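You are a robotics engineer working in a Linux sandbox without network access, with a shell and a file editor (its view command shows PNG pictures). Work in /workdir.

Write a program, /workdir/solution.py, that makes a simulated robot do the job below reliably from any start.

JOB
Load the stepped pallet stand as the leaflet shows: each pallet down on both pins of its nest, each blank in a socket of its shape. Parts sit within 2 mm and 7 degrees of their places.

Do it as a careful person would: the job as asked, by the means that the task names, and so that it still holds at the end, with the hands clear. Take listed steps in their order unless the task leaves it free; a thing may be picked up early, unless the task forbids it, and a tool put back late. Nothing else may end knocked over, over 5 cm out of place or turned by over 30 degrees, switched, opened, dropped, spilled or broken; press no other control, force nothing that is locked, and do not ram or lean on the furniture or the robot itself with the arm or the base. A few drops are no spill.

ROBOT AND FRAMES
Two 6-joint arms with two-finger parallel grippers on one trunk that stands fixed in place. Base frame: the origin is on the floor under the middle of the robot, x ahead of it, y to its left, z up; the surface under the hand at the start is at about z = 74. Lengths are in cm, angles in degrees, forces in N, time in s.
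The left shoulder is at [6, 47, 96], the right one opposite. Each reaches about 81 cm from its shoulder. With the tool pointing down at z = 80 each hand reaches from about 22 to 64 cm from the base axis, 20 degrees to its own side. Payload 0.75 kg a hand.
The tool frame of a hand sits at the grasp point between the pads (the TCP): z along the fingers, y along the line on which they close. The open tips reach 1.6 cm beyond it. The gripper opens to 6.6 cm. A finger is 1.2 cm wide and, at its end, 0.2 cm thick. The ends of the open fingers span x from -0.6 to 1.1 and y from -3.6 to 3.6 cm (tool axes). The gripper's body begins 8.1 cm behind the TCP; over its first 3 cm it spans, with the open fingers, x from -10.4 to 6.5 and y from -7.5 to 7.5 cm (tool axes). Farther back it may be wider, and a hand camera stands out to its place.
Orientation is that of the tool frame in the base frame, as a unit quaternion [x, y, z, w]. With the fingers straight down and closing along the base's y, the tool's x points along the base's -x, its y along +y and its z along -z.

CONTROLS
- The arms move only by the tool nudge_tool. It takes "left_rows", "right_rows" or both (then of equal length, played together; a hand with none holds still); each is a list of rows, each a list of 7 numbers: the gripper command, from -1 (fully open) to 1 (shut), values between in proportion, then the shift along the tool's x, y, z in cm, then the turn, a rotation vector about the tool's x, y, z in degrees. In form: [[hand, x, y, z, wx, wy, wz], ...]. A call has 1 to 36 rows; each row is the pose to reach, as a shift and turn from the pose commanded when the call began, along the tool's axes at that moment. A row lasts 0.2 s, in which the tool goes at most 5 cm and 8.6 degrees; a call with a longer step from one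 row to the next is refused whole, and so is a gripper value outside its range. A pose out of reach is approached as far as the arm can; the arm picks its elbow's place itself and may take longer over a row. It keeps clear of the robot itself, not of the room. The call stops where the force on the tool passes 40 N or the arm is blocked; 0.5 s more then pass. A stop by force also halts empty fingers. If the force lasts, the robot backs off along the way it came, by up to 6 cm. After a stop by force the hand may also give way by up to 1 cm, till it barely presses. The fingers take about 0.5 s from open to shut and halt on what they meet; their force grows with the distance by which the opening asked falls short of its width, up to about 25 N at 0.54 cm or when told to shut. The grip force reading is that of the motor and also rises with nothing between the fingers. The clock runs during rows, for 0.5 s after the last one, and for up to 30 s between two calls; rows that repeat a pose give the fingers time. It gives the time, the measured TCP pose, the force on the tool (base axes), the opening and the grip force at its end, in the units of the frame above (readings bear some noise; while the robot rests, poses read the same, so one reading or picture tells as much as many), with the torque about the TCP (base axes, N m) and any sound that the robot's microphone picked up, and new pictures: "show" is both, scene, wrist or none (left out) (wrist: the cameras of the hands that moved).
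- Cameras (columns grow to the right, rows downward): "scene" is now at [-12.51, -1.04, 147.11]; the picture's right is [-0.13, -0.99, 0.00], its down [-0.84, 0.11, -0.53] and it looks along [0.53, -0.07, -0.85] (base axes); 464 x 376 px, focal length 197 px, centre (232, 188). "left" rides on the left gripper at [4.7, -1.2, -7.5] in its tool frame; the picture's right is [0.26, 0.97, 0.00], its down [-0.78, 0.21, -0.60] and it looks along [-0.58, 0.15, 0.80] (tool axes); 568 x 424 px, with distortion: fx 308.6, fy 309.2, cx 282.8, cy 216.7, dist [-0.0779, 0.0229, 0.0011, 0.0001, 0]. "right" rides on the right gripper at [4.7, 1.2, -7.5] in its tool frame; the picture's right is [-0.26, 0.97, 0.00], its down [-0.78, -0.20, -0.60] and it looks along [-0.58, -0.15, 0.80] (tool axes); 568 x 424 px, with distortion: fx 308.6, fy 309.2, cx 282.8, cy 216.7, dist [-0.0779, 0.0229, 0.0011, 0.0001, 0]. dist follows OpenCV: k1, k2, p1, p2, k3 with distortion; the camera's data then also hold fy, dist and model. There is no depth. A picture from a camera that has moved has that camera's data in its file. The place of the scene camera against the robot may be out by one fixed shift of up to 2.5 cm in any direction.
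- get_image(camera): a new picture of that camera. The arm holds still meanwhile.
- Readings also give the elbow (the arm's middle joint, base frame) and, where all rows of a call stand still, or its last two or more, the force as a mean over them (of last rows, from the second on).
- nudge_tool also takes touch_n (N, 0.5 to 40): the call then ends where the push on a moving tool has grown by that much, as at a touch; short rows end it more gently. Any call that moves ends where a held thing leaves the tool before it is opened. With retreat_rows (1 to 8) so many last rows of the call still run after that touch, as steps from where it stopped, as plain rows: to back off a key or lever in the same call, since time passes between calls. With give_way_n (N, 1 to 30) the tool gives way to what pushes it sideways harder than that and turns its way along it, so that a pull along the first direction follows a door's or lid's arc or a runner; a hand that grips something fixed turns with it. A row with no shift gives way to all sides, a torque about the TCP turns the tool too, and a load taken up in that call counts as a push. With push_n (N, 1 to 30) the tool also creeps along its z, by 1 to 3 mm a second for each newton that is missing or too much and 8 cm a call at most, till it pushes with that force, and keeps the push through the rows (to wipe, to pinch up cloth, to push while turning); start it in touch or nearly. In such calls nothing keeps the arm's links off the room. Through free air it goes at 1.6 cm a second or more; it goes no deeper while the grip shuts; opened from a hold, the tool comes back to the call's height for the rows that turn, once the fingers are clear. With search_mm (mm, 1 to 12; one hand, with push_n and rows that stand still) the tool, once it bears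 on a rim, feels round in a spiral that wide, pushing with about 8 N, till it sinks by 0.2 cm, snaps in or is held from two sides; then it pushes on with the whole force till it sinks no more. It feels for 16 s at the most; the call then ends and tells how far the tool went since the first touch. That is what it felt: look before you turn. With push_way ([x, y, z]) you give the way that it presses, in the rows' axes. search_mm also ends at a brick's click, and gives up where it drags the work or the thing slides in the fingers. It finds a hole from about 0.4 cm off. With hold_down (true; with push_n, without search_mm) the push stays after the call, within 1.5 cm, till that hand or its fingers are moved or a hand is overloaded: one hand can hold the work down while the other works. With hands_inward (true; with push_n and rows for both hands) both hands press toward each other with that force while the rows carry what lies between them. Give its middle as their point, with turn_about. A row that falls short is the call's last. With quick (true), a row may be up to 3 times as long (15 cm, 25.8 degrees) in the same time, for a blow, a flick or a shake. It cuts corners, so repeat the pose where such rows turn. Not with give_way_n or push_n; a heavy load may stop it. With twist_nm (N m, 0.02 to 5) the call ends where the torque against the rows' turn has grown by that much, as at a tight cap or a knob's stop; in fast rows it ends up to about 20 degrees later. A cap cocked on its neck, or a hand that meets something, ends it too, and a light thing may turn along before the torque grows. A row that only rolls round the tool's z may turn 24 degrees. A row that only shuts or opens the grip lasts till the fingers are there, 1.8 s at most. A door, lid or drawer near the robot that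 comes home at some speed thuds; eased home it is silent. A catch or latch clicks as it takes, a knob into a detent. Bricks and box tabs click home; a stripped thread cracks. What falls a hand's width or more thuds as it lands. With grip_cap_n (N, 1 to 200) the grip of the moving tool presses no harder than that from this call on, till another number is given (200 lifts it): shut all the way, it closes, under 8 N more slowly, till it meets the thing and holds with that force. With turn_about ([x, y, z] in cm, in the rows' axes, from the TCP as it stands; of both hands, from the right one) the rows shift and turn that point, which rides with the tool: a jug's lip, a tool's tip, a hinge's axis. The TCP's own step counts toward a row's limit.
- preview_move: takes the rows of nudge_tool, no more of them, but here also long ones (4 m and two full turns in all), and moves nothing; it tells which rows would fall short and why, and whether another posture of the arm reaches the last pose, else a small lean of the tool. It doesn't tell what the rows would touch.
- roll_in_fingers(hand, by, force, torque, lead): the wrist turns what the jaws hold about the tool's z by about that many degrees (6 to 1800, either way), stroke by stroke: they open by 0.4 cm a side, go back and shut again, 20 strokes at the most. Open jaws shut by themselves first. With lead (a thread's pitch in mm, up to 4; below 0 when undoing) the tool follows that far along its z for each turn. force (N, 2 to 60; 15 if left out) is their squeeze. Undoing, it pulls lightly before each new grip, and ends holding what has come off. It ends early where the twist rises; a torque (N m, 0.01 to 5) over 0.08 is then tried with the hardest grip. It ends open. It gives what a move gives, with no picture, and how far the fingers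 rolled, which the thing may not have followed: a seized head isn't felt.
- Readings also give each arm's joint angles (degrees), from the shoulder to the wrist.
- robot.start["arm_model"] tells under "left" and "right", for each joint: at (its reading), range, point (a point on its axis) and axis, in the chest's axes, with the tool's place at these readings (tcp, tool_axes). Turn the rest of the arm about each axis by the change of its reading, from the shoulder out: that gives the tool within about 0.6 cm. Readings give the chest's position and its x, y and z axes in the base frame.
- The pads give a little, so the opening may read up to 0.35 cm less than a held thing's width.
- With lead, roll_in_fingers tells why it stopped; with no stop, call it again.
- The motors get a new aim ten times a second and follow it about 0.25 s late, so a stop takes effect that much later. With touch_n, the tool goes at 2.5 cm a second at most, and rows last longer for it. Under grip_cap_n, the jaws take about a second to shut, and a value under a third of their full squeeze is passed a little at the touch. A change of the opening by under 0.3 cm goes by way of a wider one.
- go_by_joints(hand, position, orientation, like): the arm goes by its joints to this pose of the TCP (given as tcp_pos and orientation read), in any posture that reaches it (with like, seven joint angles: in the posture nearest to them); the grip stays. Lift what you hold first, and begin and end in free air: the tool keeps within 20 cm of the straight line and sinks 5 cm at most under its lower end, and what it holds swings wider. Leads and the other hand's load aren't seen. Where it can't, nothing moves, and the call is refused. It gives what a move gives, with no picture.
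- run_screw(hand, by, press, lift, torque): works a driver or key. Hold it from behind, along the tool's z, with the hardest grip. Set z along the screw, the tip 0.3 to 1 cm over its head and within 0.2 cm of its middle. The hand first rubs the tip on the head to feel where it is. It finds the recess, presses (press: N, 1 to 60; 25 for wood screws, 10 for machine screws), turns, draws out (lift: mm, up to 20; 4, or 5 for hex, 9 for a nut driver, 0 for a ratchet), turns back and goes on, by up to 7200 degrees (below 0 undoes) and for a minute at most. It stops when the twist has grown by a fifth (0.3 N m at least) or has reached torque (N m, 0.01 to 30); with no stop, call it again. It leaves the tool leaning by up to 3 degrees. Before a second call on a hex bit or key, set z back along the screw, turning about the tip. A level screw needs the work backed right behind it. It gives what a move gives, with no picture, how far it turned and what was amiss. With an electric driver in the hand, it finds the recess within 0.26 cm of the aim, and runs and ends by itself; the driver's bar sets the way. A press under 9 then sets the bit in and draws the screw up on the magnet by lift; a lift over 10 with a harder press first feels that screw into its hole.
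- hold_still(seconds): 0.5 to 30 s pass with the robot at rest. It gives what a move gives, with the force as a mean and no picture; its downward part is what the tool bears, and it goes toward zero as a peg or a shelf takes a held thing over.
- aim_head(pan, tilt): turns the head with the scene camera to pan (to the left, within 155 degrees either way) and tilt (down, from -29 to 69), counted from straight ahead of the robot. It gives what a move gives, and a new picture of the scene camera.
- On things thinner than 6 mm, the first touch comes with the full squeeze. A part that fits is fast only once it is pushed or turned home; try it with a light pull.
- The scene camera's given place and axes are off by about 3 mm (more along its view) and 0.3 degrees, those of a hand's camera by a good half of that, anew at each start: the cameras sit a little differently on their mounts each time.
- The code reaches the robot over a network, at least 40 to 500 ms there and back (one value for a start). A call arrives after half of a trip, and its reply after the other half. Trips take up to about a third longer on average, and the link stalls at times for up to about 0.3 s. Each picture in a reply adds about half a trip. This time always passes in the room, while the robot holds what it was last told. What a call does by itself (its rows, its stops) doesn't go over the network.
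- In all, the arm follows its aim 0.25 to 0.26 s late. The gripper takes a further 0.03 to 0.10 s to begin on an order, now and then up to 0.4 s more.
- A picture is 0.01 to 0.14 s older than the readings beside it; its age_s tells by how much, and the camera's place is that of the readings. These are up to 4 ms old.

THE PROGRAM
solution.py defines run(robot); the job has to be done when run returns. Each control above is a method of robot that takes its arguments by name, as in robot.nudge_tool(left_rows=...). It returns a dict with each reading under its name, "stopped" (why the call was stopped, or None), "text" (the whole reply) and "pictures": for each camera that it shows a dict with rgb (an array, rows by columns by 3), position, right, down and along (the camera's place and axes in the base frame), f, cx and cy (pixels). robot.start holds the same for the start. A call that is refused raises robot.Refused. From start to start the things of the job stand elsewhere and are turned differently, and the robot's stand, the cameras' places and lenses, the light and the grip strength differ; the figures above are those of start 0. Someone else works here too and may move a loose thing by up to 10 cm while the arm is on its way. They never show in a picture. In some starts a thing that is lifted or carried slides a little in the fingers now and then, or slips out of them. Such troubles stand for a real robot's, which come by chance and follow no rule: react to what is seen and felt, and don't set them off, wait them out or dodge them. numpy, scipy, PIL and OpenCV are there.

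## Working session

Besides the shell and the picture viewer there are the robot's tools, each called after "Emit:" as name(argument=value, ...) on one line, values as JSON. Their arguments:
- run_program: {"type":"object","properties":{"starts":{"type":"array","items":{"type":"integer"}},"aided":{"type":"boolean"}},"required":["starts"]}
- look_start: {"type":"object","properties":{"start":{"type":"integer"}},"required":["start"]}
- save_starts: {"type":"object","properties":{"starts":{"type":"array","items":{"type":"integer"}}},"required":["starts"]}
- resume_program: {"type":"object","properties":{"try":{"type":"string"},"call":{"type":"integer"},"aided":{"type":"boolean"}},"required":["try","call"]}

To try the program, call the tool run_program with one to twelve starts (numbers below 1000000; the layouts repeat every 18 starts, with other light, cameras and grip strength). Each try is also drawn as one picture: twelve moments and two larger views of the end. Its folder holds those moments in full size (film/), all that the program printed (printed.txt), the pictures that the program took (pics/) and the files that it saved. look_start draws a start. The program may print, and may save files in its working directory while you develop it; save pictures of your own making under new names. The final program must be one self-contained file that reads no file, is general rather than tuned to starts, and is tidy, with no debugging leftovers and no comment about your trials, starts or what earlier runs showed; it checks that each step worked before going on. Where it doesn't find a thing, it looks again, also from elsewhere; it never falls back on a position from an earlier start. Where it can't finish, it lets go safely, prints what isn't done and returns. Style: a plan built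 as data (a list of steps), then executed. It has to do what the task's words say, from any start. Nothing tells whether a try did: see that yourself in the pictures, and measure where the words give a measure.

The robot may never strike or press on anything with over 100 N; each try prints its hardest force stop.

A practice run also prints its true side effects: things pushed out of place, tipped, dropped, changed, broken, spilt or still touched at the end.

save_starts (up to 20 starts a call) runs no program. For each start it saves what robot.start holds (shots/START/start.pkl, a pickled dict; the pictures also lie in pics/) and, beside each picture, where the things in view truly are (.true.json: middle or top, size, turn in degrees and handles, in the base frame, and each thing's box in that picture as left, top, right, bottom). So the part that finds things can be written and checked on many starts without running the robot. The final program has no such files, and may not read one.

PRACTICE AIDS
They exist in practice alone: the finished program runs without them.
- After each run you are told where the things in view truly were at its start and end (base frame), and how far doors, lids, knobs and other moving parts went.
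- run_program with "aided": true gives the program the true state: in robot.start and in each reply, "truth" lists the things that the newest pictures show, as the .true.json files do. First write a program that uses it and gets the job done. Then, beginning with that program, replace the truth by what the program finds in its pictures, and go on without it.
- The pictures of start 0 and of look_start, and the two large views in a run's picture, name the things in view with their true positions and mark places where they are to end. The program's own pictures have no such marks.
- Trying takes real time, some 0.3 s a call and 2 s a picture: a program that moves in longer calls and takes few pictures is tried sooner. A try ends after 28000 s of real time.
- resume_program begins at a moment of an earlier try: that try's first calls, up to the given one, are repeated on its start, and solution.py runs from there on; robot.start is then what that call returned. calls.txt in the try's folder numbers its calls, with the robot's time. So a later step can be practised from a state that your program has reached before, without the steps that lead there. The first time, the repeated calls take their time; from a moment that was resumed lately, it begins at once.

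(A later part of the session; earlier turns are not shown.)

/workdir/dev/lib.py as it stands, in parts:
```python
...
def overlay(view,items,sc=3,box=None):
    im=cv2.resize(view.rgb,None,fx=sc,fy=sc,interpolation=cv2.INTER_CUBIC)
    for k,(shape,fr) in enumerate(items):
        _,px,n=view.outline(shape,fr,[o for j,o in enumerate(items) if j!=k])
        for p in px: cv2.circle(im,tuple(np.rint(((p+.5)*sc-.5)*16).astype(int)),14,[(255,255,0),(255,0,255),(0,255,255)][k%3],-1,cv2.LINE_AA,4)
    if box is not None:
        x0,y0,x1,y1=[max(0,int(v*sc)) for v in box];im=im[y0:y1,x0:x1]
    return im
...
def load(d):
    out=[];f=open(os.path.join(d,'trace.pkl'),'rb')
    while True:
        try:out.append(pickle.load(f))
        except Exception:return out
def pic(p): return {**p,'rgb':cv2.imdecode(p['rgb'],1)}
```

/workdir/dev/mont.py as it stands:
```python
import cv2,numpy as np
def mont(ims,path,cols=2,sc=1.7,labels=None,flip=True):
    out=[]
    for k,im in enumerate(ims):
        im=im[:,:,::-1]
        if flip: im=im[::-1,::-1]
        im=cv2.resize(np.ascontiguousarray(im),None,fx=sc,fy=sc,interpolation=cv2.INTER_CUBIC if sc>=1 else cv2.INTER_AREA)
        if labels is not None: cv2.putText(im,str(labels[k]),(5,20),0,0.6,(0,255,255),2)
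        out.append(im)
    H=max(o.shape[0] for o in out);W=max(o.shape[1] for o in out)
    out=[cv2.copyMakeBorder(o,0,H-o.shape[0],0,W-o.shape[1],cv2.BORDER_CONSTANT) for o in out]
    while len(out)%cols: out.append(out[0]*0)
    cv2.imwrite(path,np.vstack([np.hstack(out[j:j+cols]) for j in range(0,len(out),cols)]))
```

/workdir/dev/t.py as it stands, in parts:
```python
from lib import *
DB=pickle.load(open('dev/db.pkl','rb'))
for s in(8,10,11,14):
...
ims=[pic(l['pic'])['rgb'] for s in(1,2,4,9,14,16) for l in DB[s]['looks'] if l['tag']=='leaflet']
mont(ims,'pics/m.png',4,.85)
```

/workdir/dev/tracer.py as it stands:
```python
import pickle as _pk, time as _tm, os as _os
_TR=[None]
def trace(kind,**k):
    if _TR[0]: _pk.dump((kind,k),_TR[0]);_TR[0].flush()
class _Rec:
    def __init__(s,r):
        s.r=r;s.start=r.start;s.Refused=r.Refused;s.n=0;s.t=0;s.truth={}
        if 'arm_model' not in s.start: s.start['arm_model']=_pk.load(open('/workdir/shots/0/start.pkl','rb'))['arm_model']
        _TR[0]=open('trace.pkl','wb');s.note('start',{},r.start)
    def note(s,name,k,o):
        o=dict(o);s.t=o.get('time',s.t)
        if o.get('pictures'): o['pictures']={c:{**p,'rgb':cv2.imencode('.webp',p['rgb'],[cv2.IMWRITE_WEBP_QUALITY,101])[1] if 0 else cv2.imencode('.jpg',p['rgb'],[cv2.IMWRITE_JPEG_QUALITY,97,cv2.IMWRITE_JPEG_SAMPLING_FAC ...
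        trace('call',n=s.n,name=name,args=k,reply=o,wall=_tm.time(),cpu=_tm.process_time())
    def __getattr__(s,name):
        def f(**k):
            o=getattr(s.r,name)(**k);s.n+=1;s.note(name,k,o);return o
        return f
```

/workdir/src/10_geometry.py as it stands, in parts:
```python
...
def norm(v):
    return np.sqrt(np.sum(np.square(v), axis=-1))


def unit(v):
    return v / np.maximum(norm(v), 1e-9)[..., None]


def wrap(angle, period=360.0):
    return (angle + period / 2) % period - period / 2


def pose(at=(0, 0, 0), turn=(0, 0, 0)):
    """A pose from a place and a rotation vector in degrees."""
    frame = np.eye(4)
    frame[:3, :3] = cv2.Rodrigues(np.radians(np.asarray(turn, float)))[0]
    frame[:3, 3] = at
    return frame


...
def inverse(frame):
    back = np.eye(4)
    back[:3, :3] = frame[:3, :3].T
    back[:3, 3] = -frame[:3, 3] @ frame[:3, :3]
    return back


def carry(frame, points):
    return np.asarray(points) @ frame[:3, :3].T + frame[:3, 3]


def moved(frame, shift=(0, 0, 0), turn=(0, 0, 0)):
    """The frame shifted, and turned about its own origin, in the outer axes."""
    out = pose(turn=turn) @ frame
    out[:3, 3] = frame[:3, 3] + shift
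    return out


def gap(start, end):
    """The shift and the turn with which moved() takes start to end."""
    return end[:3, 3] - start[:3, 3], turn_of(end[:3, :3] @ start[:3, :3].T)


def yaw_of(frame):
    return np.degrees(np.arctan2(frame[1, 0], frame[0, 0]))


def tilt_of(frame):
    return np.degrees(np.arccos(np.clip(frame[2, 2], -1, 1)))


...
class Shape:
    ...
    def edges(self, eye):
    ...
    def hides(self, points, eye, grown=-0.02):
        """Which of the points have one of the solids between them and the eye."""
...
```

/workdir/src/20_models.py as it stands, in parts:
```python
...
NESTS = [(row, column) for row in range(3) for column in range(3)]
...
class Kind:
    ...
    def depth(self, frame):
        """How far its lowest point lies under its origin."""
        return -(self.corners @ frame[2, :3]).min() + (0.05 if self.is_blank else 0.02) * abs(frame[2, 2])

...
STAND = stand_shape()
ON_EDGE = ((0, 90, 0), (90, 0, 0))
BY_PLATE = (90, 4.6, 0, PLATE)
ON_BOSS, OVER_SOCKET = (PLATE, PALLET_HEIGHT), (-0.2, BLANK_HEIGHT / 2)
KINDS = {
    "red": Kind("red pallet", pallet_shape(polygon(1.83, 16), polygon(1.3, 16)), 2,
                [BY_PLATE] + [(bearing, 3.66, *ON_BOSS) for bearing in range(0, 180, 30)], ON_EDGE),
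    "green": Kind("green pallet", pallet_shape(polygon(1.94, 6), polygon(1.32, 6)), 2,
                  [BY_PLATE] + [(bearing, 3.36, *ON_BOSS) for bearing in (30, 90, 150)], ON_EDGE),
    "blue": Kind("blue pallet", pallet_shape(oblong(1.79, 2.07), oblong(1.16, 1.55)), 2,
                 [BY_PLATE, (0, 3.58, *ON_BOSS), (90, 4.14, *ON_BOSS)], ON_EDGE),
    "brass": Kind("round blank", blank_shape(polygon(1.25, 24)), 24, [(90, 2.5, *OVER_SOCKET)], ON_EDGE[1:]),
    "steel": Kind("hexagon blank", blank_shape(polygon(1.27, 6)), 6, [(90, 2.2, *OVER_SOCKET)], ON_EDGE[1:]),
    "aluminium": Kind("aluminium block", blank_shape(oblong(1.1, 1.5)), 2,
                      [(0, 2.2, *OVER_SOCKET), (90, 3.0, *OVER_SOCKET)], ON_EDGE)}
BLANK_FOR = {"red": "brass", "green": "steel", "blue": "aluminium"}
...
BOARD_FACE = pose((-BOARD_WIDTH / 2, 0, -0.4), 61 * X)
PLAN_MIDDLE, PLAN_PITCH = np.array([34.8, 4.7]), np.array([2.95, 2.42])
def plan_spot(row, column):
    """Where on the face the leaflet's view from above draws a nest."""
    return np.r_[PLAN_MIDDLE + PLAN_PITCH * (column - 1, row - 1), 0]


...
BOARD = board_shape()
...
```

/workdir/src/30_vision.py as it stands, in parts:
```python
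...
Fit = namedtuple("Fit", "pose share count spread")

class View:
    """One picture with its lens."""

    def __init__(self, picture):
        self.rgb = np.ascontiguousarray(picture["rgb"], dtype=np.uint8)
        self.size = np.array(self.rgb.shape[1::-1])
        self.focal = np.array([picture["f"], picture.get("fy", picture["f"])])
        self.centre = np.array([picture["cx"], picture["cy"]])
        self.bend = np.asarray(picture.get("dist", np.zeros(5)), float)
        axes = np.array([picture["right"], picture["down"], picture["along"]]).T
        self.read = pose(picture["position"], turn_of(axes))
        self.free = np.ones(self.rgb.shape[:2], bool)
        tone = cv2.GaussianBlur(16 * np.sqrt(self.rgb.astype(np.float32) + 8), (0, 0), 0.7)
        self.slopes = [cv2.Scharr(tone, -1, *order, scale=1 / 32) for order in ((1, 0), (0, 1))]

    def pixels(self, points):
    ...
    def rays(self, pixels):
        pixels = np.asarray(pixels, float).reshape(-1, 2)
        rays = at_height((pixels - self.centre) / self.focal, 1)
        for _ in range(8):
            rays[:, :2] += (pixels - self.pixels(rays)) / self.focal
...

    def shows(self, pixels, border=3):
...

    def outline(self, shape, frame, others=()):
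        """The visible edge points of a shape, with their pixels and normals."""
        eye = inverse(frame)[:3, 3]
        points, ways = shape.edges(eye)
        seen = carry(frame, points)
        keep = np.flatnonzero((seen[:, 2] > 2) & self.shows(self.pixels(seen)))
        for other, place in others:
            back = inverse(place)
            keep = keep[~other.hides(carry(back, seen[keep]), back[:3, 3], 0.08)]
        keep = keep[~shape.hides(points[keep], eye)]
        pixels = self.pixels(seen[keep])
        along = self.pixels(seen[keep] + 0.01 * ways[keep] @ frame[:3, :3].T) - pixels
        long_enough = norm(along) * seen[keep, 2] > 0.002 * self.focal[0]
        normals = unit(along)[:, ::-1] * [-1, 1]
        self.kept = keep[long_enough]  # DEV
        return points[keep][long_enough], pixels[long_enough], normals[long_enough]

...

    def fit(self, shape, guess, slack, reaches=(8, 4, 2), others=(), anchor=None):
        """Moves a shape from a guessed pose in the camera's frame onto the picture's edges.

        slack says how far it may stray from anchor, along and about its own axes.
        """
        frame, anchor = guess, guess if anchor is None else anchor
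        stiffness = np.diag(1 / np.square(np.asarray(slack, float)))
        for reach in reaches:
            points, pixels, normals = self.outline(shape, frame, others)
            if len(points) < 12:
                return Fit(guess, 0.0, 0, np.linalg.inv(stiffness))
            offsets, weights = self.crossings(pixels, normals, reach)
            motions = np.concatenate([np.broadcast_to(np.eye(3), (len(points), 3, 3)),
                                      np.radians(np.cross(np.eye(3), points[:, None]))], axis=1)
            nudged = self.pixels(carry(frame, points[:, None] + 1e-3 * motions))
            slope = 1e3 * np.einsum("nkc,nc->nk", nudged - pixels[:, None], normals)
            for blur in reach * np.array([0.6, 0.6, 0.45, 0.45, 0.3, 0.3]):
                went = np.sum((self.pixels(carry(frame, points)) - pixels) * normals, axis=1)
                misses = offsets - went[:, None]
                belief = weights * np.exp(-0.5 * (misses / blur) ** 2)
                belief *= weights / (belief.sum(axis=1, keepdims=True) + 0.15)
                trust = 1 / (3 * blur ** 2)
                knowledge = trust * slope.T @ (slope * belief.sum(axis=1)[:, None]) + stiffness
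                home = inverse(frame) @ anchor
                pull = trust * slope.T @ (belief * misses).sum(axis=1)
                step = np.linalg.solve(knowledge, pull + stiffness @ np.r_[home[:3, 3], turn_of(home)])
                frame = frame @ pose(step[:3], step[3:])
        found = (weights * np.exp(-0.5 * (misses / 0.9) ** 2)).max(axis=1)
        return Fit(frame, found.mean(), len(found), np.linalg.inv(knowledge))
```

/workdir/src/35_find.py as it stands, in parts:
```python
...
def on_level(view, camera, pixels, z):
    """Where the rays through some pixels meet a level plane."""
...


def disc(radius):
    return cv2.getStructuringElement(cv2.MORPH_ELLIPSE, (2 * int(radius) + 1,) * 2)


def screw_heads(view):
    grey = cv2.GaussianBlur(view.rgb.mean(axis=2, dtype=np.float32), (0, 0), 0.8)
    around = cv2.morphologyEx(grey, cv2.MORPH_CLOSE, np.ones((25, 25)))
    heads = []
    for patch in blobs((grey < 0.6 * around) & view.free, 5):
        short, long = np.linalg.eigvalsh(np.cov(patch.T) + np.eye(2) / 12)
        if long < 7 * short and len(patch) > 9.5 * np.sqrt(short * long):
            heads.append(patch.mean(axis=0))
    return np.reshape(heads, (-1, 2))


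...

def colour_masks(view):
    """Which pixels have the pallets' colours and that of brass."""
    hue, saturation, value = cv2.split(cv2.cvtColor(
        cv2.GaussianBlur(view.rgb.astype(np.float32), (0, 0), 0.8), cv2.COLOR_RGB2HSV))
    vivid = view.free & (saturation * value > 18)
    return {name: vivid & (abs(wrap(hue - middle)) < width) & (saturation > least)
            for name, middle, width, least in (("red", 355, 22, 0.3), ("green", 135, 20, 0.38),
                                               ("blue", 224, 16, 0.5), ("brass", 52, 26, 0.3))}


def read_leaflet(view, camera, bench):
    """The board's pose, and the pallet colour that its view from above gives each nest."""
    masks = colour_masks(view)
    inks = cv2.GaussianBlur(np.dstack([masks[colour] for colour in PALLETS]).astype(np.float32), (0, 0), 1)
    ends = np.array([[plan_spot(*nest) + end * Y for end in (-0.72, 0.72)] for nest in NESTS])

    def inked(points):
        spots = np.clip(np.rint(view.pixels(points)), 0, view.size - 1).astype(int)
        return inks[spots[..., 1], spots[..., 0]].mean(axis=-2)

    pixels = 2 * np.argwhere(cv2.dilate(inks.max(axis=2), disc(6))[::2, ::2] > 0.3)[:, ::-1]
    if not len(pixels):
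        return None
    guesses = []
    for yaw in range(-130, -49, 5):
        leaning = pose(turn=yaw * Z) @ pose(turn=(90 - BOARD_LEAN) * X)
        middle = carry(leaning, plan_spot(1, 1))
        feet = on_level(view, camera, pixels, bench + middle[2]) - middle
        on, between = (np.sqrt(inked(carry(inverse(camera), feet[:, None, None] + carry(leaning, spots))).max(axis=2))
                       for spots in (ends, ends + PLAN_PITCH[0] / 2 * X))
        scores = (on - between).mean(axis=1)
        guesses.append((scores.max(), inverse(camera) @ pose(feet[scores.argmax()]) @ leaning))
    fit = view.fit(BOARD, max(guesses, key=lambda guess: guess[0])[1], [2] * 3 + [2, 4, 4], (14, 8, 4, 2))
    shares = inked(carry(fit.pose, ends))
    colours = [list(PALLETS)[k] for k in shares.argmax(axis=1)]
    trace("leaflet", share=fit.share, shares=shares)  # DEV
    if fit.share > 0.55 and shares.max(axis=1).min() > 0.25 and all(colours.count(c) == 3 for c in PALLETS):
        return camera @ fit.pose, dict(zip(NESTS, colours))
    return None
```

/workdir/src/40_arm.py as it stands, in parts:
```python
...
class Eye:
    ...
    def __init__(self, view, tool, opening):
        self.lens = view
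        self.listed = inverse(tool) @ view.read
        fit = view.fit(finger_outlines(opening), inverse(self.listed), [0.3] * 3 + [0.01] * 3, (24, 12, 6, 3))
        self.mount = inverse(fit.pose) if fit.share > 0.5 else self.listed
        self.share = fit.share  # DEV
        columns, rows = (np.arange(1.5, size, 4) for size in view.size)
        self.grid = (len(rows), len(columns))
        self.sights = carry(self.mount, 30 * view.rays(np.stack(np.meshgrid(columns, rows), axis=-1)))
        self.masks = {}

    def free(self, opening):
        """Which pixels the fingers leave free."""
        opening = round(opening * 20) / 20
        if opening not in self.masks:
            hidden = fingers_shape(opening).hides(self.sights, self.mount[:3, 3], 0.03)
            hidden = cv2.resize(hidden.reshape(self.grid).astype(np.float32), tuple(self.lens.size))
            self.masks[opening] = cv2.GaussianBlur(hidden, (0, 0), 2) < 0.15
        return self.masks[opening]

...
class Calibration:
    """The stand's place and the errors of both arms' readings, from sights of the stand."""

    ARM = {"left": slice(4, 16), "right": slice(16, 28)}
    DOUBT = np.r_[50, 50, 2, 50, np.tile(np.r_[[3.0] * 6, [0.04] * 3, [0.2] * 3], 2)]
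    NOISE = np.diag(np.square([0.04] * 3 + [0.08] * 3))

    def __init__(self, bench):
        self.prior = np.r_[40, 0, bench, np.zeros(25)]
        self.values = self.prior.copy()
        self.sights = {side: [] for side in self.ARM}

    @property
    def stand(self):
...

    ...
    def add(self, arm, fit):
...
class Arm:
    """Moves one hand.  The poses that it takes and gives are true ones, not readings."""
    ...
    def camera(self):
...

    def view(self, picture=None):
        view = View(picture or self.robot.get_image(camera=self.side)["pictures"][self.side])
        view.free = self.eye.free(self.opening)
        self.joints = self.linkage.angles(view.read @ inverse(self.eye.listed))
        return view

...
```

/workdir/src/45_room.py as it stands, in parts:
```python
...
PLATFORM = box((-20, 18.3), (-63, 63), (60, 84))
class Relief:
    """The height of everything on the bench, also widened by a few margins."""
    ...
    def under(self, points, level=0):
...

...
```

```bash
cd /workdir; python3 - <<'E'
s=open('src/30_vision.py').read()
s=s.replace('''        tone = cv2.GaussianBlur(16 * np.sqrt(self.rgb.astype(np.float32) + 8), (0, 0), 0.7)
        self.slopes = [cv2.Scharr(tone, -1, *order, scale=1 / 32) for order in ((1, 0), (0, 1))]
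''','''        self.white = np.ones(3)
        self.tone = blurred(16 * np.sqrt(self.rgb + 8.0), 0.7)
        self.slopes = slopes_of(self.tone)
''')
s=s.replace('''class View:
''','''def blurred(image, width):
    return cv2.GaussianBlur(image.astype(np.float32), (0, 0), width)


def disc(radius):
    return cv2.getStructuringElement(cv2.MORPH_ELLIPSE, (2 * int(radius) + 1,) * 2)


def widened(mask, radius):
    return cv2.dilate(mask.astype(np.uint8), disc(radius)) > 0


def slopes_of(tone):
    return [cv2.Scharr(tone, -1, *order, scale=1 / 32) for order in ((1, 0), (0, 1))]


def grain_of(tone, faint):
    """Edges as complex numbers: of size 0 to 1, at twice the angle of their normals."""
    right, down = slopes_of(tone)
    grain = np.square(right + 1j * down).sum(axis=2)
    return grain / (abs(grain) + faint ** 2)


class View:
''')
s=s.replace('''    def outline(self, shape''','''    def covered(self, solids):
        """The pixels that some convex solids take up, each given by its corners in the camera's frame."""
        mask = np.zeros(self.free.shape, np.uint8)
        for corners in solids:
            if np.ptp(corners, axis=0).max() > 12:
                parts = np.linspace(0, 1, 12)[:, None, None, None]
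                corners = (corners + parts * (corners[:, None] - corners)).reshape(-1, 3)
            corners = corners[corners[:, 2] > 0.4 * norm(corners)]
            if len(corners) > 2:
                cv2.fillConvexPoly(mask, cv2.convexHull(np.rint(self.pixels(corners)).astype(np.int32)), 1)
        return mask > 0

    def outline(self, shape''')
s=s.replace('''    def fit(self, shape, guess, slack, reaches=(8, 4, 2), others=(), anchor=None):
        """Moves a shape from a guessed pose in the camera's frame onto the picture's edges.

        slack says how far it may stray from anchor, along and about its own axes.
        """
        frame, anchor = guess, guess if anchor is None else anchor
        stiffness = np.diag(1 / np.square(np.asarray(slack, float)))
''','''    def search(self, shape, guesses, span, others=()):
        """Slides guessed poses across the picture by up to span cm; gives where they match, best first."""
        scale, half = 7, int(7 * (span + 7))
        middle = self.pixels(guesses[0][:3, 3])
        zoom = scale * max(guesses[0][2, 3], 5) / self.focal[0]
        warp, size = np.c_[zoom * np.eye(2), half - zoom * middle], (2 * half, 2 * half)
        tone = blurred(self.tone, 0.45 / zoom) if zoom < 0.7 else self.tone
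        grain = grain_of(cv2.warpAffine(tone, warp, size, borderMode=cv2.BORDER_REPLICATE), 5)
        known = cv2.warpAffine(self.free.astype(np.uint8), warp, size) > 0
        layers = [np.where(known, np.maximum((grain * 1j ** (-k / 2)).real, 0) ** 2, 0.2) for k in range(8)]
        layers = np.array([blurred(layer, 1.0) for layer in layers])
        steps = np.arange(-int(scale * span / 2), int(scale * span / 2) + 1) * 2
        shifts = np.array(list(itertools.product(steps, steps)))
        matches = []
        for guess in guesses:
            _, pixels, normals = self.outline(shape, guess, others)
            if len(pixels) < 20:
                continue
            layer = np.rint(np.arctan2(normals[::2, 1], normals[::2, 0]) * 8 / np.pi).astype(int) % 8
            spots = (np.rint(half + zoom * (pixels[::2] - middle)).astype(int) + shifts[:, None]).clip(0, 2 * half - 1)
            scores = layers[layer, spots[..., 1], spots[..., 0]].sum(axis=1) / (len(layer) + 10)
            before, after = self.rays([middle, middle + shifts[scores.argmax()] / zoom])
            matches.append((scores.max(), moved(guess, (after / after[2] - before / before[2]) * guess[2, 3])))
        return [frame for _, frame in sorted(matches, key=lambda match: -match[0])]

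    def fit(self, shape, guess, slack, reaches=(8, 4, 2), others=(), anchor=None, axes=np.eye(3)):
        """Moves a shape from a guessed pose in the camera's frame onto the picture's edges.

        slack says how far it may stray from anchor, along and about the rows of axes (in its own frame).
        """
        frame, anchor = guess, guess if anchor is None else anchor
        springs = np.kron(np.eye(2), axes) / np.asarray(slack, float)[:, None]
        stiffness = springs.T @ springs
''')
open('src/30_vision.py','w').write(s)

s=open('src/35_find.py').read()
s=s.replace('''def disc(radius):
    return cv2.getStructuringElement(cv2.MORPH_ELLIPSE, (2 * int(radius) + 1,) * 2)


''','')
s=s.replace("cv2.GaussianBlur(view.rgb.mean(axis=2, dtype=np.float32), (0, 0), 0.8)","blurred(view.rgb.mean(axis=2), 0.8)")
a=s.index('def colour_masks')
s=s[:a]+'''def colour_masks(view):
    """Which pixels have the pallets' colours and that of brass."""
    hue, saturation, value = cv2.split(cv2.cvtColor(blurred(view.rgb / view.white, 0.8), cv2.COLOR_RGB2HSV))
    vivid = view.free & (saturation * value > 14)
    return {name: vivid & (abs(wrap(hue - middle)) < width) & (saturation > least)
            for name, middle, width, least in (("red", 356, 20, 0.4), ("green", 135, 20, 0.33),
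                                               ("blue", 222, 20, 0.33), ("brass", 46, 22, 0.42))}


def read_leaflet(view, camera, bench):
    """The board's pose, and the pallet colour that its view from above gives each nest."""
    masks = colour_masks(view)
    inks = blurred(np.dstack([masks[colour] for colour in BLANK_FOR]), 1)
    ends = carry(BOARD_FACE, [[plan_spot(*nest) + end * Y for end in (-0.72, 0.72)] for nest in NESTS])

    def inked(points):
        spots = np.clip(np.rint(view.pixels(points)), 0, view.size - 1).astype(int)
        return inks[spots[..., 1], spots[..., 0]].mean(axis=-2)

    pixels = 2 * np.argwhere(widened(inks.max(axis=2) > 0.3, 6)[::2, ::2])[:, ::-1]
    if not len(pixels):
        return None
    guesses = []
    for yaw in range(-130, -49, 5):
        turned = pose(turn=yaw * Z)
        middle = carry(turned, ends.mean(axis=(0, 1)))
        feet = on_level(view, camera, pixels, bench + middle[2]) - middle
        on, between = (np.sqrt(inked(carry(inverse(camera), feet[:, None, None] + carry(turned, spots))).max(axis=2))
                       for spots in (ends, ends + PLAN_PITCH[0] / 2 * X))
        scores = (on - between).mean(axis=1)
        guesses.append((scores.max(), inverse(camera) @ pose(feet[scores.argmax()]) @ turned))
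    fit = view.fit(BOARD, max(guesses, key=lambda guess: guess[0])[1], (2, 2, 0.5, 0.5, 0.5, 8), (20, 14, 8, 4, 2))
    shares = inked(carry(fit.pose, ends))
    colours = [list(BLANK_FOR)[k] for k in shares.argmax(axis=1)]
    trace("leaflet", share=fit.share, shares=shares)  # DEV
    if fit.share > 0.55 and shares.max(axis=1).min() > 0.25 and all(colours.count(c) == 3 for c in BLANK_FOR):
        return camera @ fit.pose, dict(zip(NESTS, colours))
    return None
'''
open('src/35_find.py','w').write(s)

s=open('src/40_arm.py').read()
s=s.replace('''        self.masks = {}
''','''        self.masks = {}
        fingers = view.rgb[~widened(self.free(opening), 10)] + 0.5
        self.white = np.median(fingers / fingers.mean(axis=1, keepdims=True), axis=0)
''')
s=s.replace('''        view.free = self.eye.free(self.opening)
''','''        view.free, view.white = self.eye.free(self.opening), self.eye.white
''')
s=s.replace("cv2.GaussianBlur(hidden, (0, 0), 2) < 0.15","blurred(hidden, 2) < 0.15")
s=s.replace("np.r_[50, 50, 2, 50, np.tile(np.r_[[3.0] * 6,","np.r_[50, 50, 0.5, 50, np.tile(np.r_[1.2, 0.8, 0.8, 3.5, 2, 2.5,")
open('src/40_arm.py','w').write(s)
E
cat > src/50_parts.py <<'E'
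# ------------------------------------------------------------------ finding the parts

Find = namedtuple("Find", "pose merit seen")
CHART_CELL = 0.5
CHART = np.stack(np.meshgrid(np.arange(14, 92, CHART_CELL), np.arange(-118, 90, CHART_CELL), indexing="ij"), axis=-1)


def attitudes(kind, tilts, step):
    """Turns of a part about the upright, from each of some tilts, without those that look alike."""
    chosen = []
    for tilt, yaw in itertools.product(tilts, np.arange(0, 360, step)):
        frame = pose(turn=yaw * Z) @ tilt
        alike = np.einsum("aij,bij->ab", frame @ kind.twins, np.reshape(chosen, (-1, 4, 4)))
        if alike.max(initial=0) < 2 + 2 * np.cos(np.radians(0.7 * step)) and not (
                kind.is_round and yaw and abs(frame[2, 2]) > 0.99):
            chosen.append(frame)
    return chosen


ANY_TILT = [pose(turn=tilt * X) @ pose(turn=spin * Z) for tilt in range(0, 181, 30)
            for spin in np.linspace(0, 180, 1 + round(5 * np.sin(np.radians(tilt))), endpoint=False)]
ATTITUDES = {name: [attitudes(kind, kind.rests[:1], 12), attitudes(kind, kind.rests[1:], 15),
                    attitudes(kind, ANY_TILT, 30)] for name, kind in KINDS.items()}


class Glance:
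    """One picture, searched for parts.

    things are the shapes and poses of all that may hide a part, and support is what a part may lie on.
    """

    def __init__(self, view, camera, things, support):
        self.view, self.camera, self.support = view, camera, support
        self.back = inverse(camera)
        self.others = [(shape, self.back @ place) for shape, place in things]
        self.masks = colour_masks(view)
        clutter = view.covered(carry(place, corners) for shape, place in self.others for corners in shape.corners)
        self.open = view.free & ~widened(clutter, 3)
        plain = self.open & ~widened(np.any(list(self.masks.values()), axis=0), 2)
        grey = blurred(view.rgb.mean(axis=2), 1)
        neutral = np.indices(grey[::4, ::4].shape).sum(axis=0) % 2 * 255
        width = np.clip(int(1.8 * view.focal[0] / (camera[2, 3] - support.bench)), 12, 40)
        usual = cv2.medianBlur(np.where(plain[::4, ::4], grey[::4, ::4], neutral).astype(np.uint8), 2 * width + 1)
        self.shade = np.where(plain, np.log((grey + 4) / (cv2.resize(usual, tuple(view.size)) + 4.0)), 0)
        self.masks.update(steel=self.shade < -0.28, aluminium=self.shade > 0.15)

    def from_above(self, height):
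        """The pixels of the chart's cells at some height over the bench, and which are seen well."""
        cells = np.dstack([CHART, np.full(CHART.shape[:2], self.support.bench + height)])
        seen = carry(self.back, cells)
        pixels = self.view.pixels(seen).astype(np.float32)
        steep = self.camera[2, 3] - cells[..., 2] > 0.5 * norm(seen)
        return pixels, steep & (norm(seen) < 56) & (seen[..., 2] > 4) & self.view.shows(pixels)

    def seeds(self):
        """Kinds and pixels where the colours hint at a part, the clearest first."""
        pixels, seen = self.from_above(2)
        hints = {**self.masks, "steel": np.clip(-self.shade / 0.7, 0, 1.3), "aluminium": np.clip(self.shade / 0.4, 0, 1)}
        seeds = []
        for name, hint in hints.items():
            flat = cv2.remap(hint.astype(np.float32), pixels, None, cv2.INTER_LINEAR) * seen
            strength = blurred(flat, 1.7) - blurred(flat, 5) if KINDS[name].is_blank else blurred(flat, 3.5)
            for cell in np.argwhere((strength > 0.25) & (strength >= cv2.dilate(strength, disc(5)))):
                seeds.append((strength[tuple(cell)], name, pixels[tuple(cell)]))
        return [seed[1:] for seed in sorted(seeds, key=lambda seed: -seed[0])]

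    def patch(self, name, place):
        return self.view.covered(carry(self.back @ place, corners) for corners in KINDS[name].shape.corners)

    def in_view(self, name, place):
        """The share of a part that the picture would show."""
        kind = KINDS[name]
        points = carry(self.back @ place, kind.shape.points[::4])
        seen = (points[:, 2] > 3) & self.view.shows(self.view.pixels(points))
        for shape, frame in self.others:
            seen[seen] = ~shape.hides(carry(inverse(frame), points[seen]), inverse(frame)[:3, 3], -0.15)
        return seen.mean()

    def judge(self, name, fit):
        """Adds to a fit's edges how well the colours fill its outline, and no more than that."""
        kind, place = KINDS[name], self.camera @ fit.pose
        whole = inner = self.patch(name, place)
        if name == "aluminium":
            inner = self.view.covered([carry(fit.pose, kind.corners[np.argsort(kind.corners @ place[2, :3])[4:]])])
        scale = self.view.focal[0] / max(fit.pose[2, 3], 8)
        known = self.open if name in ("steel", "aluminium") else self.view.free
        inner, ring = inner & known, widened(whole, 2 + 0.5 * scale) & ~widened(whole, 1 + 0.15 * scale) & known
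        if inner.sum() < 20 or ring.sum() < 20:
            return Find(place, 0.0, 0.0)
        mask = self.masks[name]
        if name in ("steel", "aluminium"):
            shade = self.shade if name == "aluminium" else -self.shade
            inside, outside = np.percentile(shade[inner], 30), np.median(shade[ring])
            mask = shade > max((inside + outside) / 2, outside + 0.08)
        return Find(place, fit.share + mask[inner].mean() - mask[ring].mean(), self.in_view(name, place))

    def resting(self, kind, frame, pixel):
        """The pose, turned like frame, in which a part seen at a pixel lies on its support."""
        ray = self.camera[:3, 3] + np.arange(5, 80, 0.05)[:, None] * (self.view.rays(pixel) @ self.camera[:3, :3].T)
        offset = frame[:3, :3] @ kind.middle
        middle = ray[(ray[:, 2] - offset[2] - kind.depth(frame) < self.support.under(ray)).argmax()]
        return moved(frame, middle - offset - frame[:3, 3])

    def refine(self, name, place, flat):
        """Fits a part from a guess: as lying flat on its support, or else as it may."""
        frame = self.back @ place
        first = np.clip(0.45 * self.view.focal[0] / max(frame[2, 3], 5), 4, 10)
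        slack = (0.6, 0.6, 0.25, 0.5, 0.5, 15) if flat else (0.6, 0.6, 0.6, 15, 15, 15)
        fit = self.view.fit(KINDS[name].shape, frame, slack, (first, 3, 2), self.others, axes=place[:3, :3])
        return self.judge(name, fit)

    def follow(self, name, place, span=1.2):
        """Finds a part again near where it was."""
        flat = is_flat(KINDS[name], place)
        matches = self.view.search(KINDS[name].shape, [self.back @ place], span, self.others)
        if not matches:
            return Find(place, 0.0, 0.0)
        spot = on_level(self.view, self.camera, self.view.pixels(matches[0][:3, 3]), place[2, 3])[0]
        return self.refine(name, moved(levelled(KINDS[name], place) if flat else place, spot - place[:3, 3]), flat)

    def identify(self, name, pixel, stages):
        """The best pose for a part near a pixel: upright, else on a side, else leaning."""
        kind, best = KINDS[name], Find(None, 0.0, 0.0)
        for stage, frames in enumerate(ATTITUDES[name][:stages]):
            guesses = [self.back @ self.resting(kind, frame, pixel) for frame in frames]
            for match in self.view.search(kind.shape, guesses, 0.5 + 0.4 * kind.radius, self.others)[:2 + 2 * stage]:
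                place = self.resting(kind, self.camera @ match, self.view.pixels(carry(match, kind.middle)))
                find = self.refine(name, place, stage < 2)
                find = find._replace(merit=find.merit - (0, 0.05, 0.12)[stage])
                best = max(best, find, key=lambda find: find.merit)
            if best.merit > 1.7:
                break
        return best


def levelled(kind, place):
    """The pose turned about its origin onto the nearest side on which the part lies flat."""
    ups = np.array([rest @ twin for rest in kind.rests for twin in kind.twins])[:, 2, :3]
    if kind.is_round:
        ups = np.array([Z, -Z, unit(place[2, :3] * (1, 1, 0))])
    up = place[:3, :3] @ ups[(ups @ place[2, :3]).argmax()]
    return moved(place, turn=unit(np.cross(up, Z)) * np.degrees(np.arccos(min(up[2], 1))))


def is_flat(kind, place):
    return norm(gap(place, levelled(kind, place))[1]) < 7
E
python3 - <<'E'
s=open('/workdir/src/20_models.py').read()
s=s.replace("ON_EDGE = ((0, 90, 0), (90, 0, 0))","TOPPLED = ((90, 0, 0), (0, 90, 0), (180, 0, 0))").replace("ON_EDGE[1:]","TOPPLED[:1]").replace("*OVER_SOCKET)], ON_EDGE)","*OVER_SOCKET)], TOPPLED[:2])").replace("ON_EDGE","TOPPLED")
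open('/workdir/src/20_models.py','w').write(s)
E
cat >> dev/lib.py <<'E'
NAME={'red p':'red','green':'green','blue ':'blue','round':'brass','hexag':'steel','small':'aluminium'}
def fake_arms(s,cal):
    class Rb: start=pickle.load(open(f'/workdir/shots/{s%18}/start.pkl','rb'))
    return {k:Arm(Rb,k,cal) for k in('left','right')}
E
cat > dev/det.py <<'E'
from lib import *
import time
cv2.setNumThreads(1)
DB=pickle.load(open('dev/db.pkl','rb'));res=[]
for s in eval(sys.argv[1]):
    d=DB[s];cal=Calibration(74.);arms=fake_arms(s,cal)
    for l in d['looks']:
        if l['fit']: a=arms[l['side']];a.joints=l['joints'];cal.add(a,Fit(*l['fit']))
    board=None
    for l in d['looks']:
        if l['tag']=='leaflet' and board is None: a=arms[l['side']];v=a.view(pic(l['pic']));r=read_leaflet(v,a.camera,cal.stand[2,3]);board=r and r[0]
    print(s,cal.values[:4],board is not None and (board[:3,3],round(yaw_of(board),1),''.join(c[0] for c in r[1].values())))
    sup=Relief(cal.stand[2,3],[carry(cal.stand,c) for c in STAND.corners])
    for i,l in enumerate(d['looks']):
        if l['tag']=='start': continue
        a=arms[l['side']];v=a.view(pic(l['pic']));t=time.time()
        v.free=v.free&~widened(v.covered([carry(inverse(a.camera)@board,BOARD.corners[0]),carry(inverse(a.camera),PLATFORM)]),3)
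        g=Glance(v,a.camera,[(STAND,cal.stand)],sup);sd=g.seeds()
        for name,px in sd:
            t=time.time();f=g.identify(name,px,2)
            if f.pose is None: continue
            mid=carry(f.pose,KINDS[name].middle);tr=[x for x in d['truth'] if NAME.get(x['name'][:5])==name];e=[np.subtract(mid,x['centre']) for x in tr];k=np.argmin(norm(np.array(e)))
            p=v.pixels(carry(g.back,mid));r=int((2+KINDS[name].radius)*310/max(carry(g.back,mid)[2],8))
            im=overlay(v,[(KINDS[name].shape,g.back@f.pose)],2,(p[0]-r,p[1]-r,p[0]+r,p[1]+r))
            res.append(dict(s=s,i=i,name=name,merit=f.merit,seen=f.seen,err=e[k],mid=mid,tilt=tilt_of(f.pose),ttilt=tr[k]['tilt'],t=time.time()-t,im=cv2.resize(im,(128,128),interpolation=cv2.INTER_AREA) if im.size else np.zeros((128,128,3),np.uint8)))
pickle.dump(res,open(sys.argv[2],'wb'))
E
export OMP_NUM_THREADS=1 OPENBLAS_NUM_THREADS=1; time (python3 dev/det.py "range(9)" /tmp/a.pkl & python3 dev/det.py "range(9,18)" /tmp/b.pkl; wait)
cat > dev/det2.py <<'E'
from lib import *
R=pickle.load(open('/tmp/a.pkl','rb'))+pickle.load(open('/tmp/b.pkl','rb'))
bins=[0,.6,.8,1,1.1,1.2,1.3,1.4,1.5,1.6,1.7,2.1];print(bins,len(R),sum(r['t'] for r in R))
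for r in R: r['ok']=norm(r['err'])<2.5 or any(o is not r and o['s']==r['s'] and o['name']==r['name'] and o['merit']>1.6 and norm(o['mid']-r['mid'])<1.5 for o in R if r['name'] in('blue','aluminium'))
for n in KINDS:
    for ok in(1,0): print(n[:5].ljust(5),ok,np.histogram([r['merit'] for r in R if r['name']==n and r['ok']==ok and r['seen']>.7],bins)[0])
B=[r for r in R if r['seen']>.7 and (not r['ok'] and r['merit']>1.2 or r['ok'] and (r['merit']<1.35 or r['tilt']>20))]
B.sort(key=lambda r:(r['ok'],r['name'],r['merit']));print(len(B))
ims=[]
for r in B[:120]:
    im=r['im'].copy();cv2.putText(im,'%d.%d %s %.2f'%(r['s'],r['i'],r['name'][:2].upper() if r['ok'] else r['name'][:2],r['merit']),(2,12),0,.42,(255,60,255),1);ims.append(im)
mont(ims,'pics/m.png',15,1,flip=False)
E
python3 dev/det2.py
```

```text
0 [ 43.12 -34.66  74.04   0.63] (array([ 74.82, -34.89,  74.1 ]), np.float64(-88.3), 'brggbrrgb')
1 [ 36.74 -40.26  73.91  -0.15] (array([ 66.53, -48.93,  74.34]), np.float64(-86.5), 'brggbrrgb')
2 [ 37.66 -15.26  74.01  -0.29] (array([ 64.89, -13.83,  74.58]), np.float64(-84.8), 'brggbrrgb')
3 [ 36.88 -31.    73.82  -0.74] (array([ 64.32, -35.7 ,  73.73]), np.float64(-91.3), 'brggbrrgb')
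4 [ 37.32 -30.42  74.01  -0.26] (array([ 63.27, -29.51,  73.81]), np.float64(-82.8), 'brggbrrgb')
5 [ 43.13 -34.81  73.99   0.34] (array([ 69.5 , -33.87,  74.16]), np.float64(-91.2), 'brggbrrgb')
6 [ 37.29 -30.35  74.08  -0.64] (array([ 66.68, -33.33,  74.18]), np.float64(-97.5), 'brggbrrgb')
7 [ 38.41 -24.74  74.19   0.61] (array([ 65.62, -26.35,  74.41]), np.float64(-86.0), 'brggbrrgb')
8 [ 42.7  -35.44  73.93  -0.39] (array([ 69.13, -44.69,  74.37]), np.float64(-94.7), 'brggbrrgb')
9 [ 38.15 -14.35  74.03   0.89] (array([ 59.7 , -13.41,  73.96]), np.float64(-90.0), 'brggbrrgb')
10 [ 37.81 -29.79  73.98   0.2 ] (array([ 65.2 , -32.21,  74.2 ]), np.float64(-88.4), 'brggbrrgb')
11 [ 47.42 -30.07  73.92   0.11] (array([ 78.96, -26.27,  74.13]), np.float64(-87.9), 'brggbrrgb')
12 [ 37.51 -30.25  73.96   0.01] (array([ 66.57, -38.81,  74.  ]), np.float64(-93.7), 'brggbrrgb')
13 [ 37.71 -29.95  74.11  -0.29] (array([ 65.9 , -32.57,  73.61]), np.float64(-88.4), 'brggbrrgb')
14 [ 47.57 -15.19  73.98  -0.17] (array([ 75.65, -16.09,  74.33]), np.float64(-82.9), 'brggbrrgb')
15 [ 42.85 -15.45  73.95  -0.34] (array([ 72.59, -20.01,  73.32]), np.float64(-94.0), 'brggbrrgb')
16 [ 37.21 -29.8   74.13  -0.21] (array([ 66.86, -39.56,  74.35]), np.float64(-85.6), 'brggbrrgb')
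17 [ 47.45 -30.16  74.06  -0.26] (array([ 72.91, -37.58,  74.28]), np.float64(-84.5), 'brggbrrgb')
[0, 0.6, 0.8, 1, 1.1, 1.2, 1.3, 1.4, 1.5, 1.6, 1.7, 2.1] 2880 410.2559061050415
red   1 [  0   0   0   0   0   0   0   1   3  13 223]
red   0 [0 1 0 0 0 0 0 0 0 0 0]
green 1 [  0   0   0   0   0   0   0   3   2  12 165]
green 0 [0 0 0 0 0 0 0 0 0 0 0]
blue  1 [  0   0   0   0   0   1   1   2   6  28 158]
blue  0 [2 0 0 1 1 0 1 0 1 0 0]
brass 1 [ 0  0  2  0  1  5  3  7 20 44 97]
brass 0 [6 4 4 0 0 0 0 0 0 0 0]
steel 1 [ 0  4  0  3  3 13  9 28 37 38 17]
steel 0 [ 64 156 197  54  28  13   2   0   0   0   0]
alumi 1 [ 0  0  0  3  3  1  3 23 46 41 33]
alumi 0 [ 46  68 106  97  52  25  13   7   5   2   2]
150
real	3m39.767s
user	7m13.528s
sys	0m1.147s
```

View /workdir/pics/m.png

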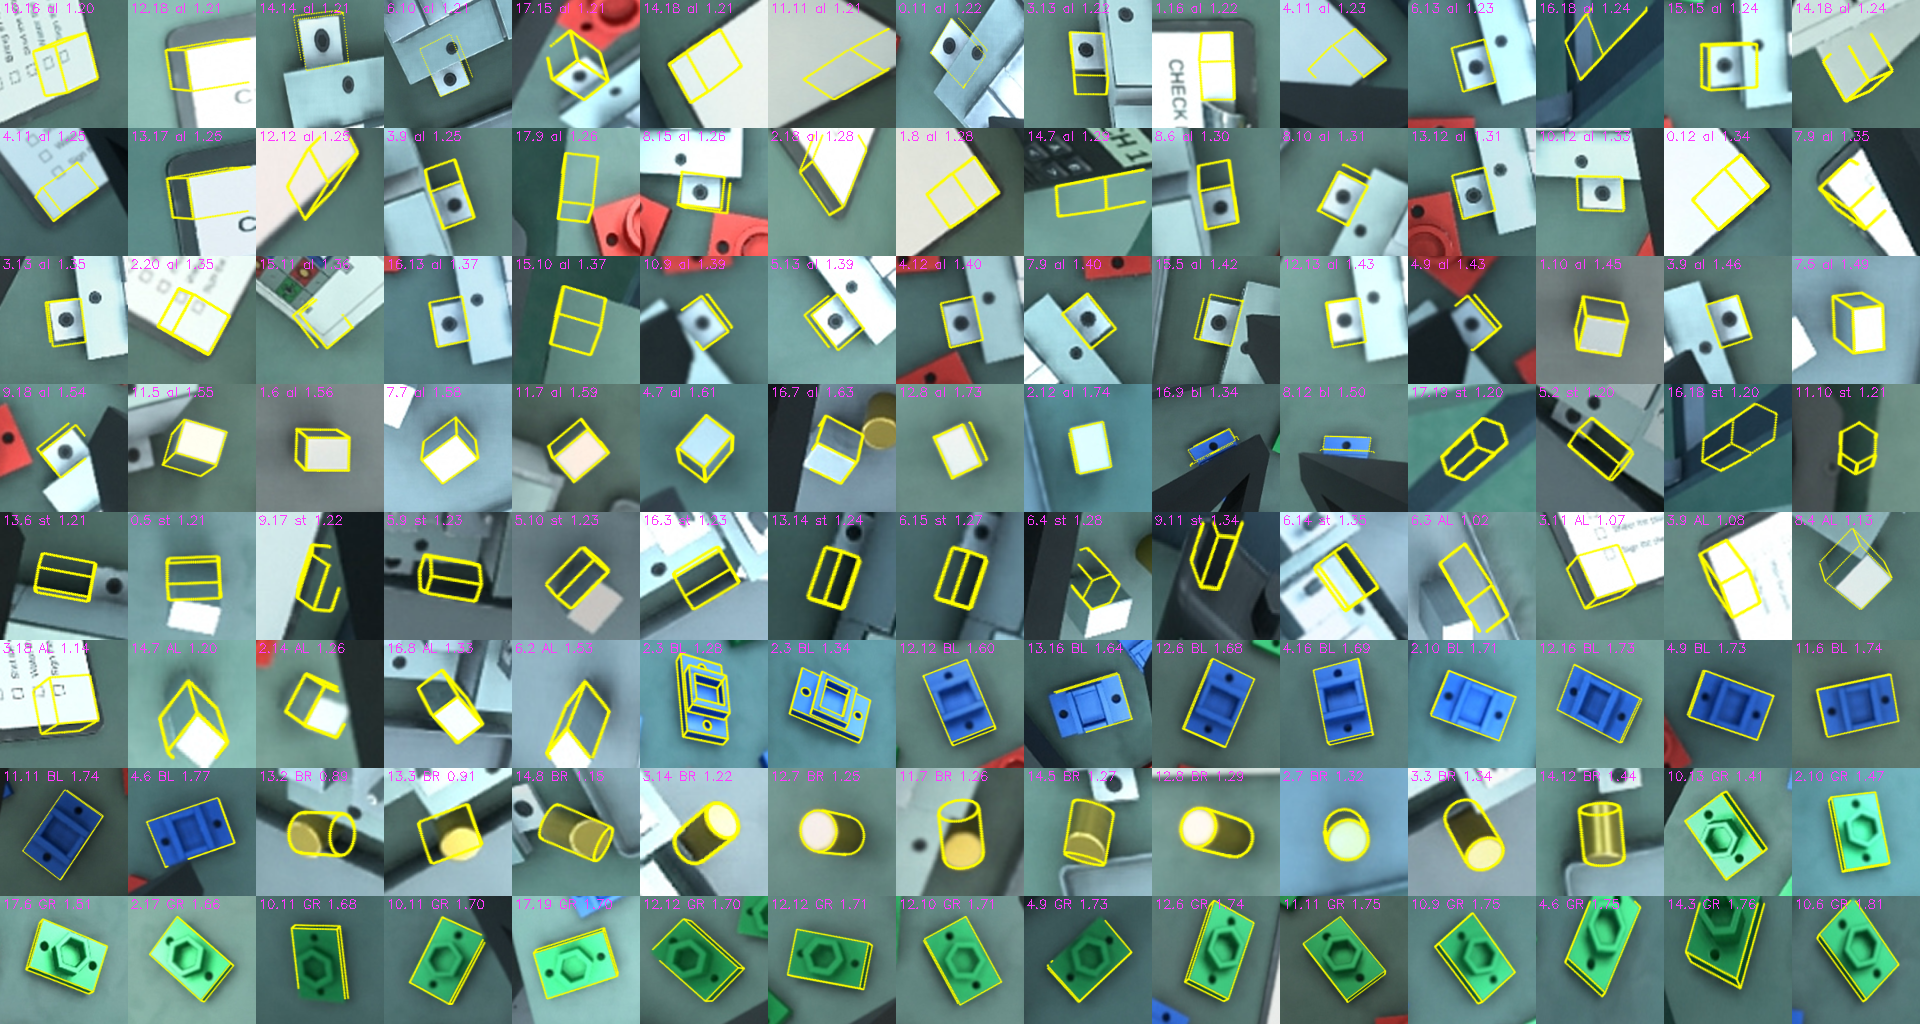

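```bash
cd /workdir; cat > dev/t.py <<'E'
from lib import *
DB=pickle.load(open('dev/db.pkl','rb'))
obs=[]
for s,d in DB.items():
    arms=None
    for l in d['looks']:
        if l['fit'] and l['fit'][1]>.78 and l['side']=='right':
            arms=arms or fake_arms(s,Calibration(74));obs.append((arms['right'].view(pic(l['pic'])),l['fit'][0]))
print(len(obs))
xs=np.arange(-14,14,.05);ims=[]
for z in(0.3,.6,.9):
  for sg in(1,-1):
    ys=sg*np.arange(14,20,.05);G=np.stack(np.meshgrid(xs,ys,[z]),-1)[:,:,0];acc=0;n=0
    for v,fr in obs:
        px=v.pixels(carry(fr,G)).astype(np.float32);ok=v.shows(px)
        hid=STAND.hides(G[::4,::4].reshape(-1,3),inverse(fr)[:3,3]).reshape(G[::4,::4].shape[:2]);ok&=cv2.resize(hid.astype(np.uint8),ok.shape[::-1])==0
        acc=acc+cv2.remap(v.rgb,px,None,1)*ok[...,None].astype(float);n=n+ok
    im=(acc/np.maximum(n,1)[...,None]).astype(np.uint8);im[::20,::4]=255,0,0;im[::4,::20]=255,0,0;ims.append(im)
mont(ims,'pics/m.png',2,1.6,flip=False)
E
python3 dev/t.py
```

```text
45
```

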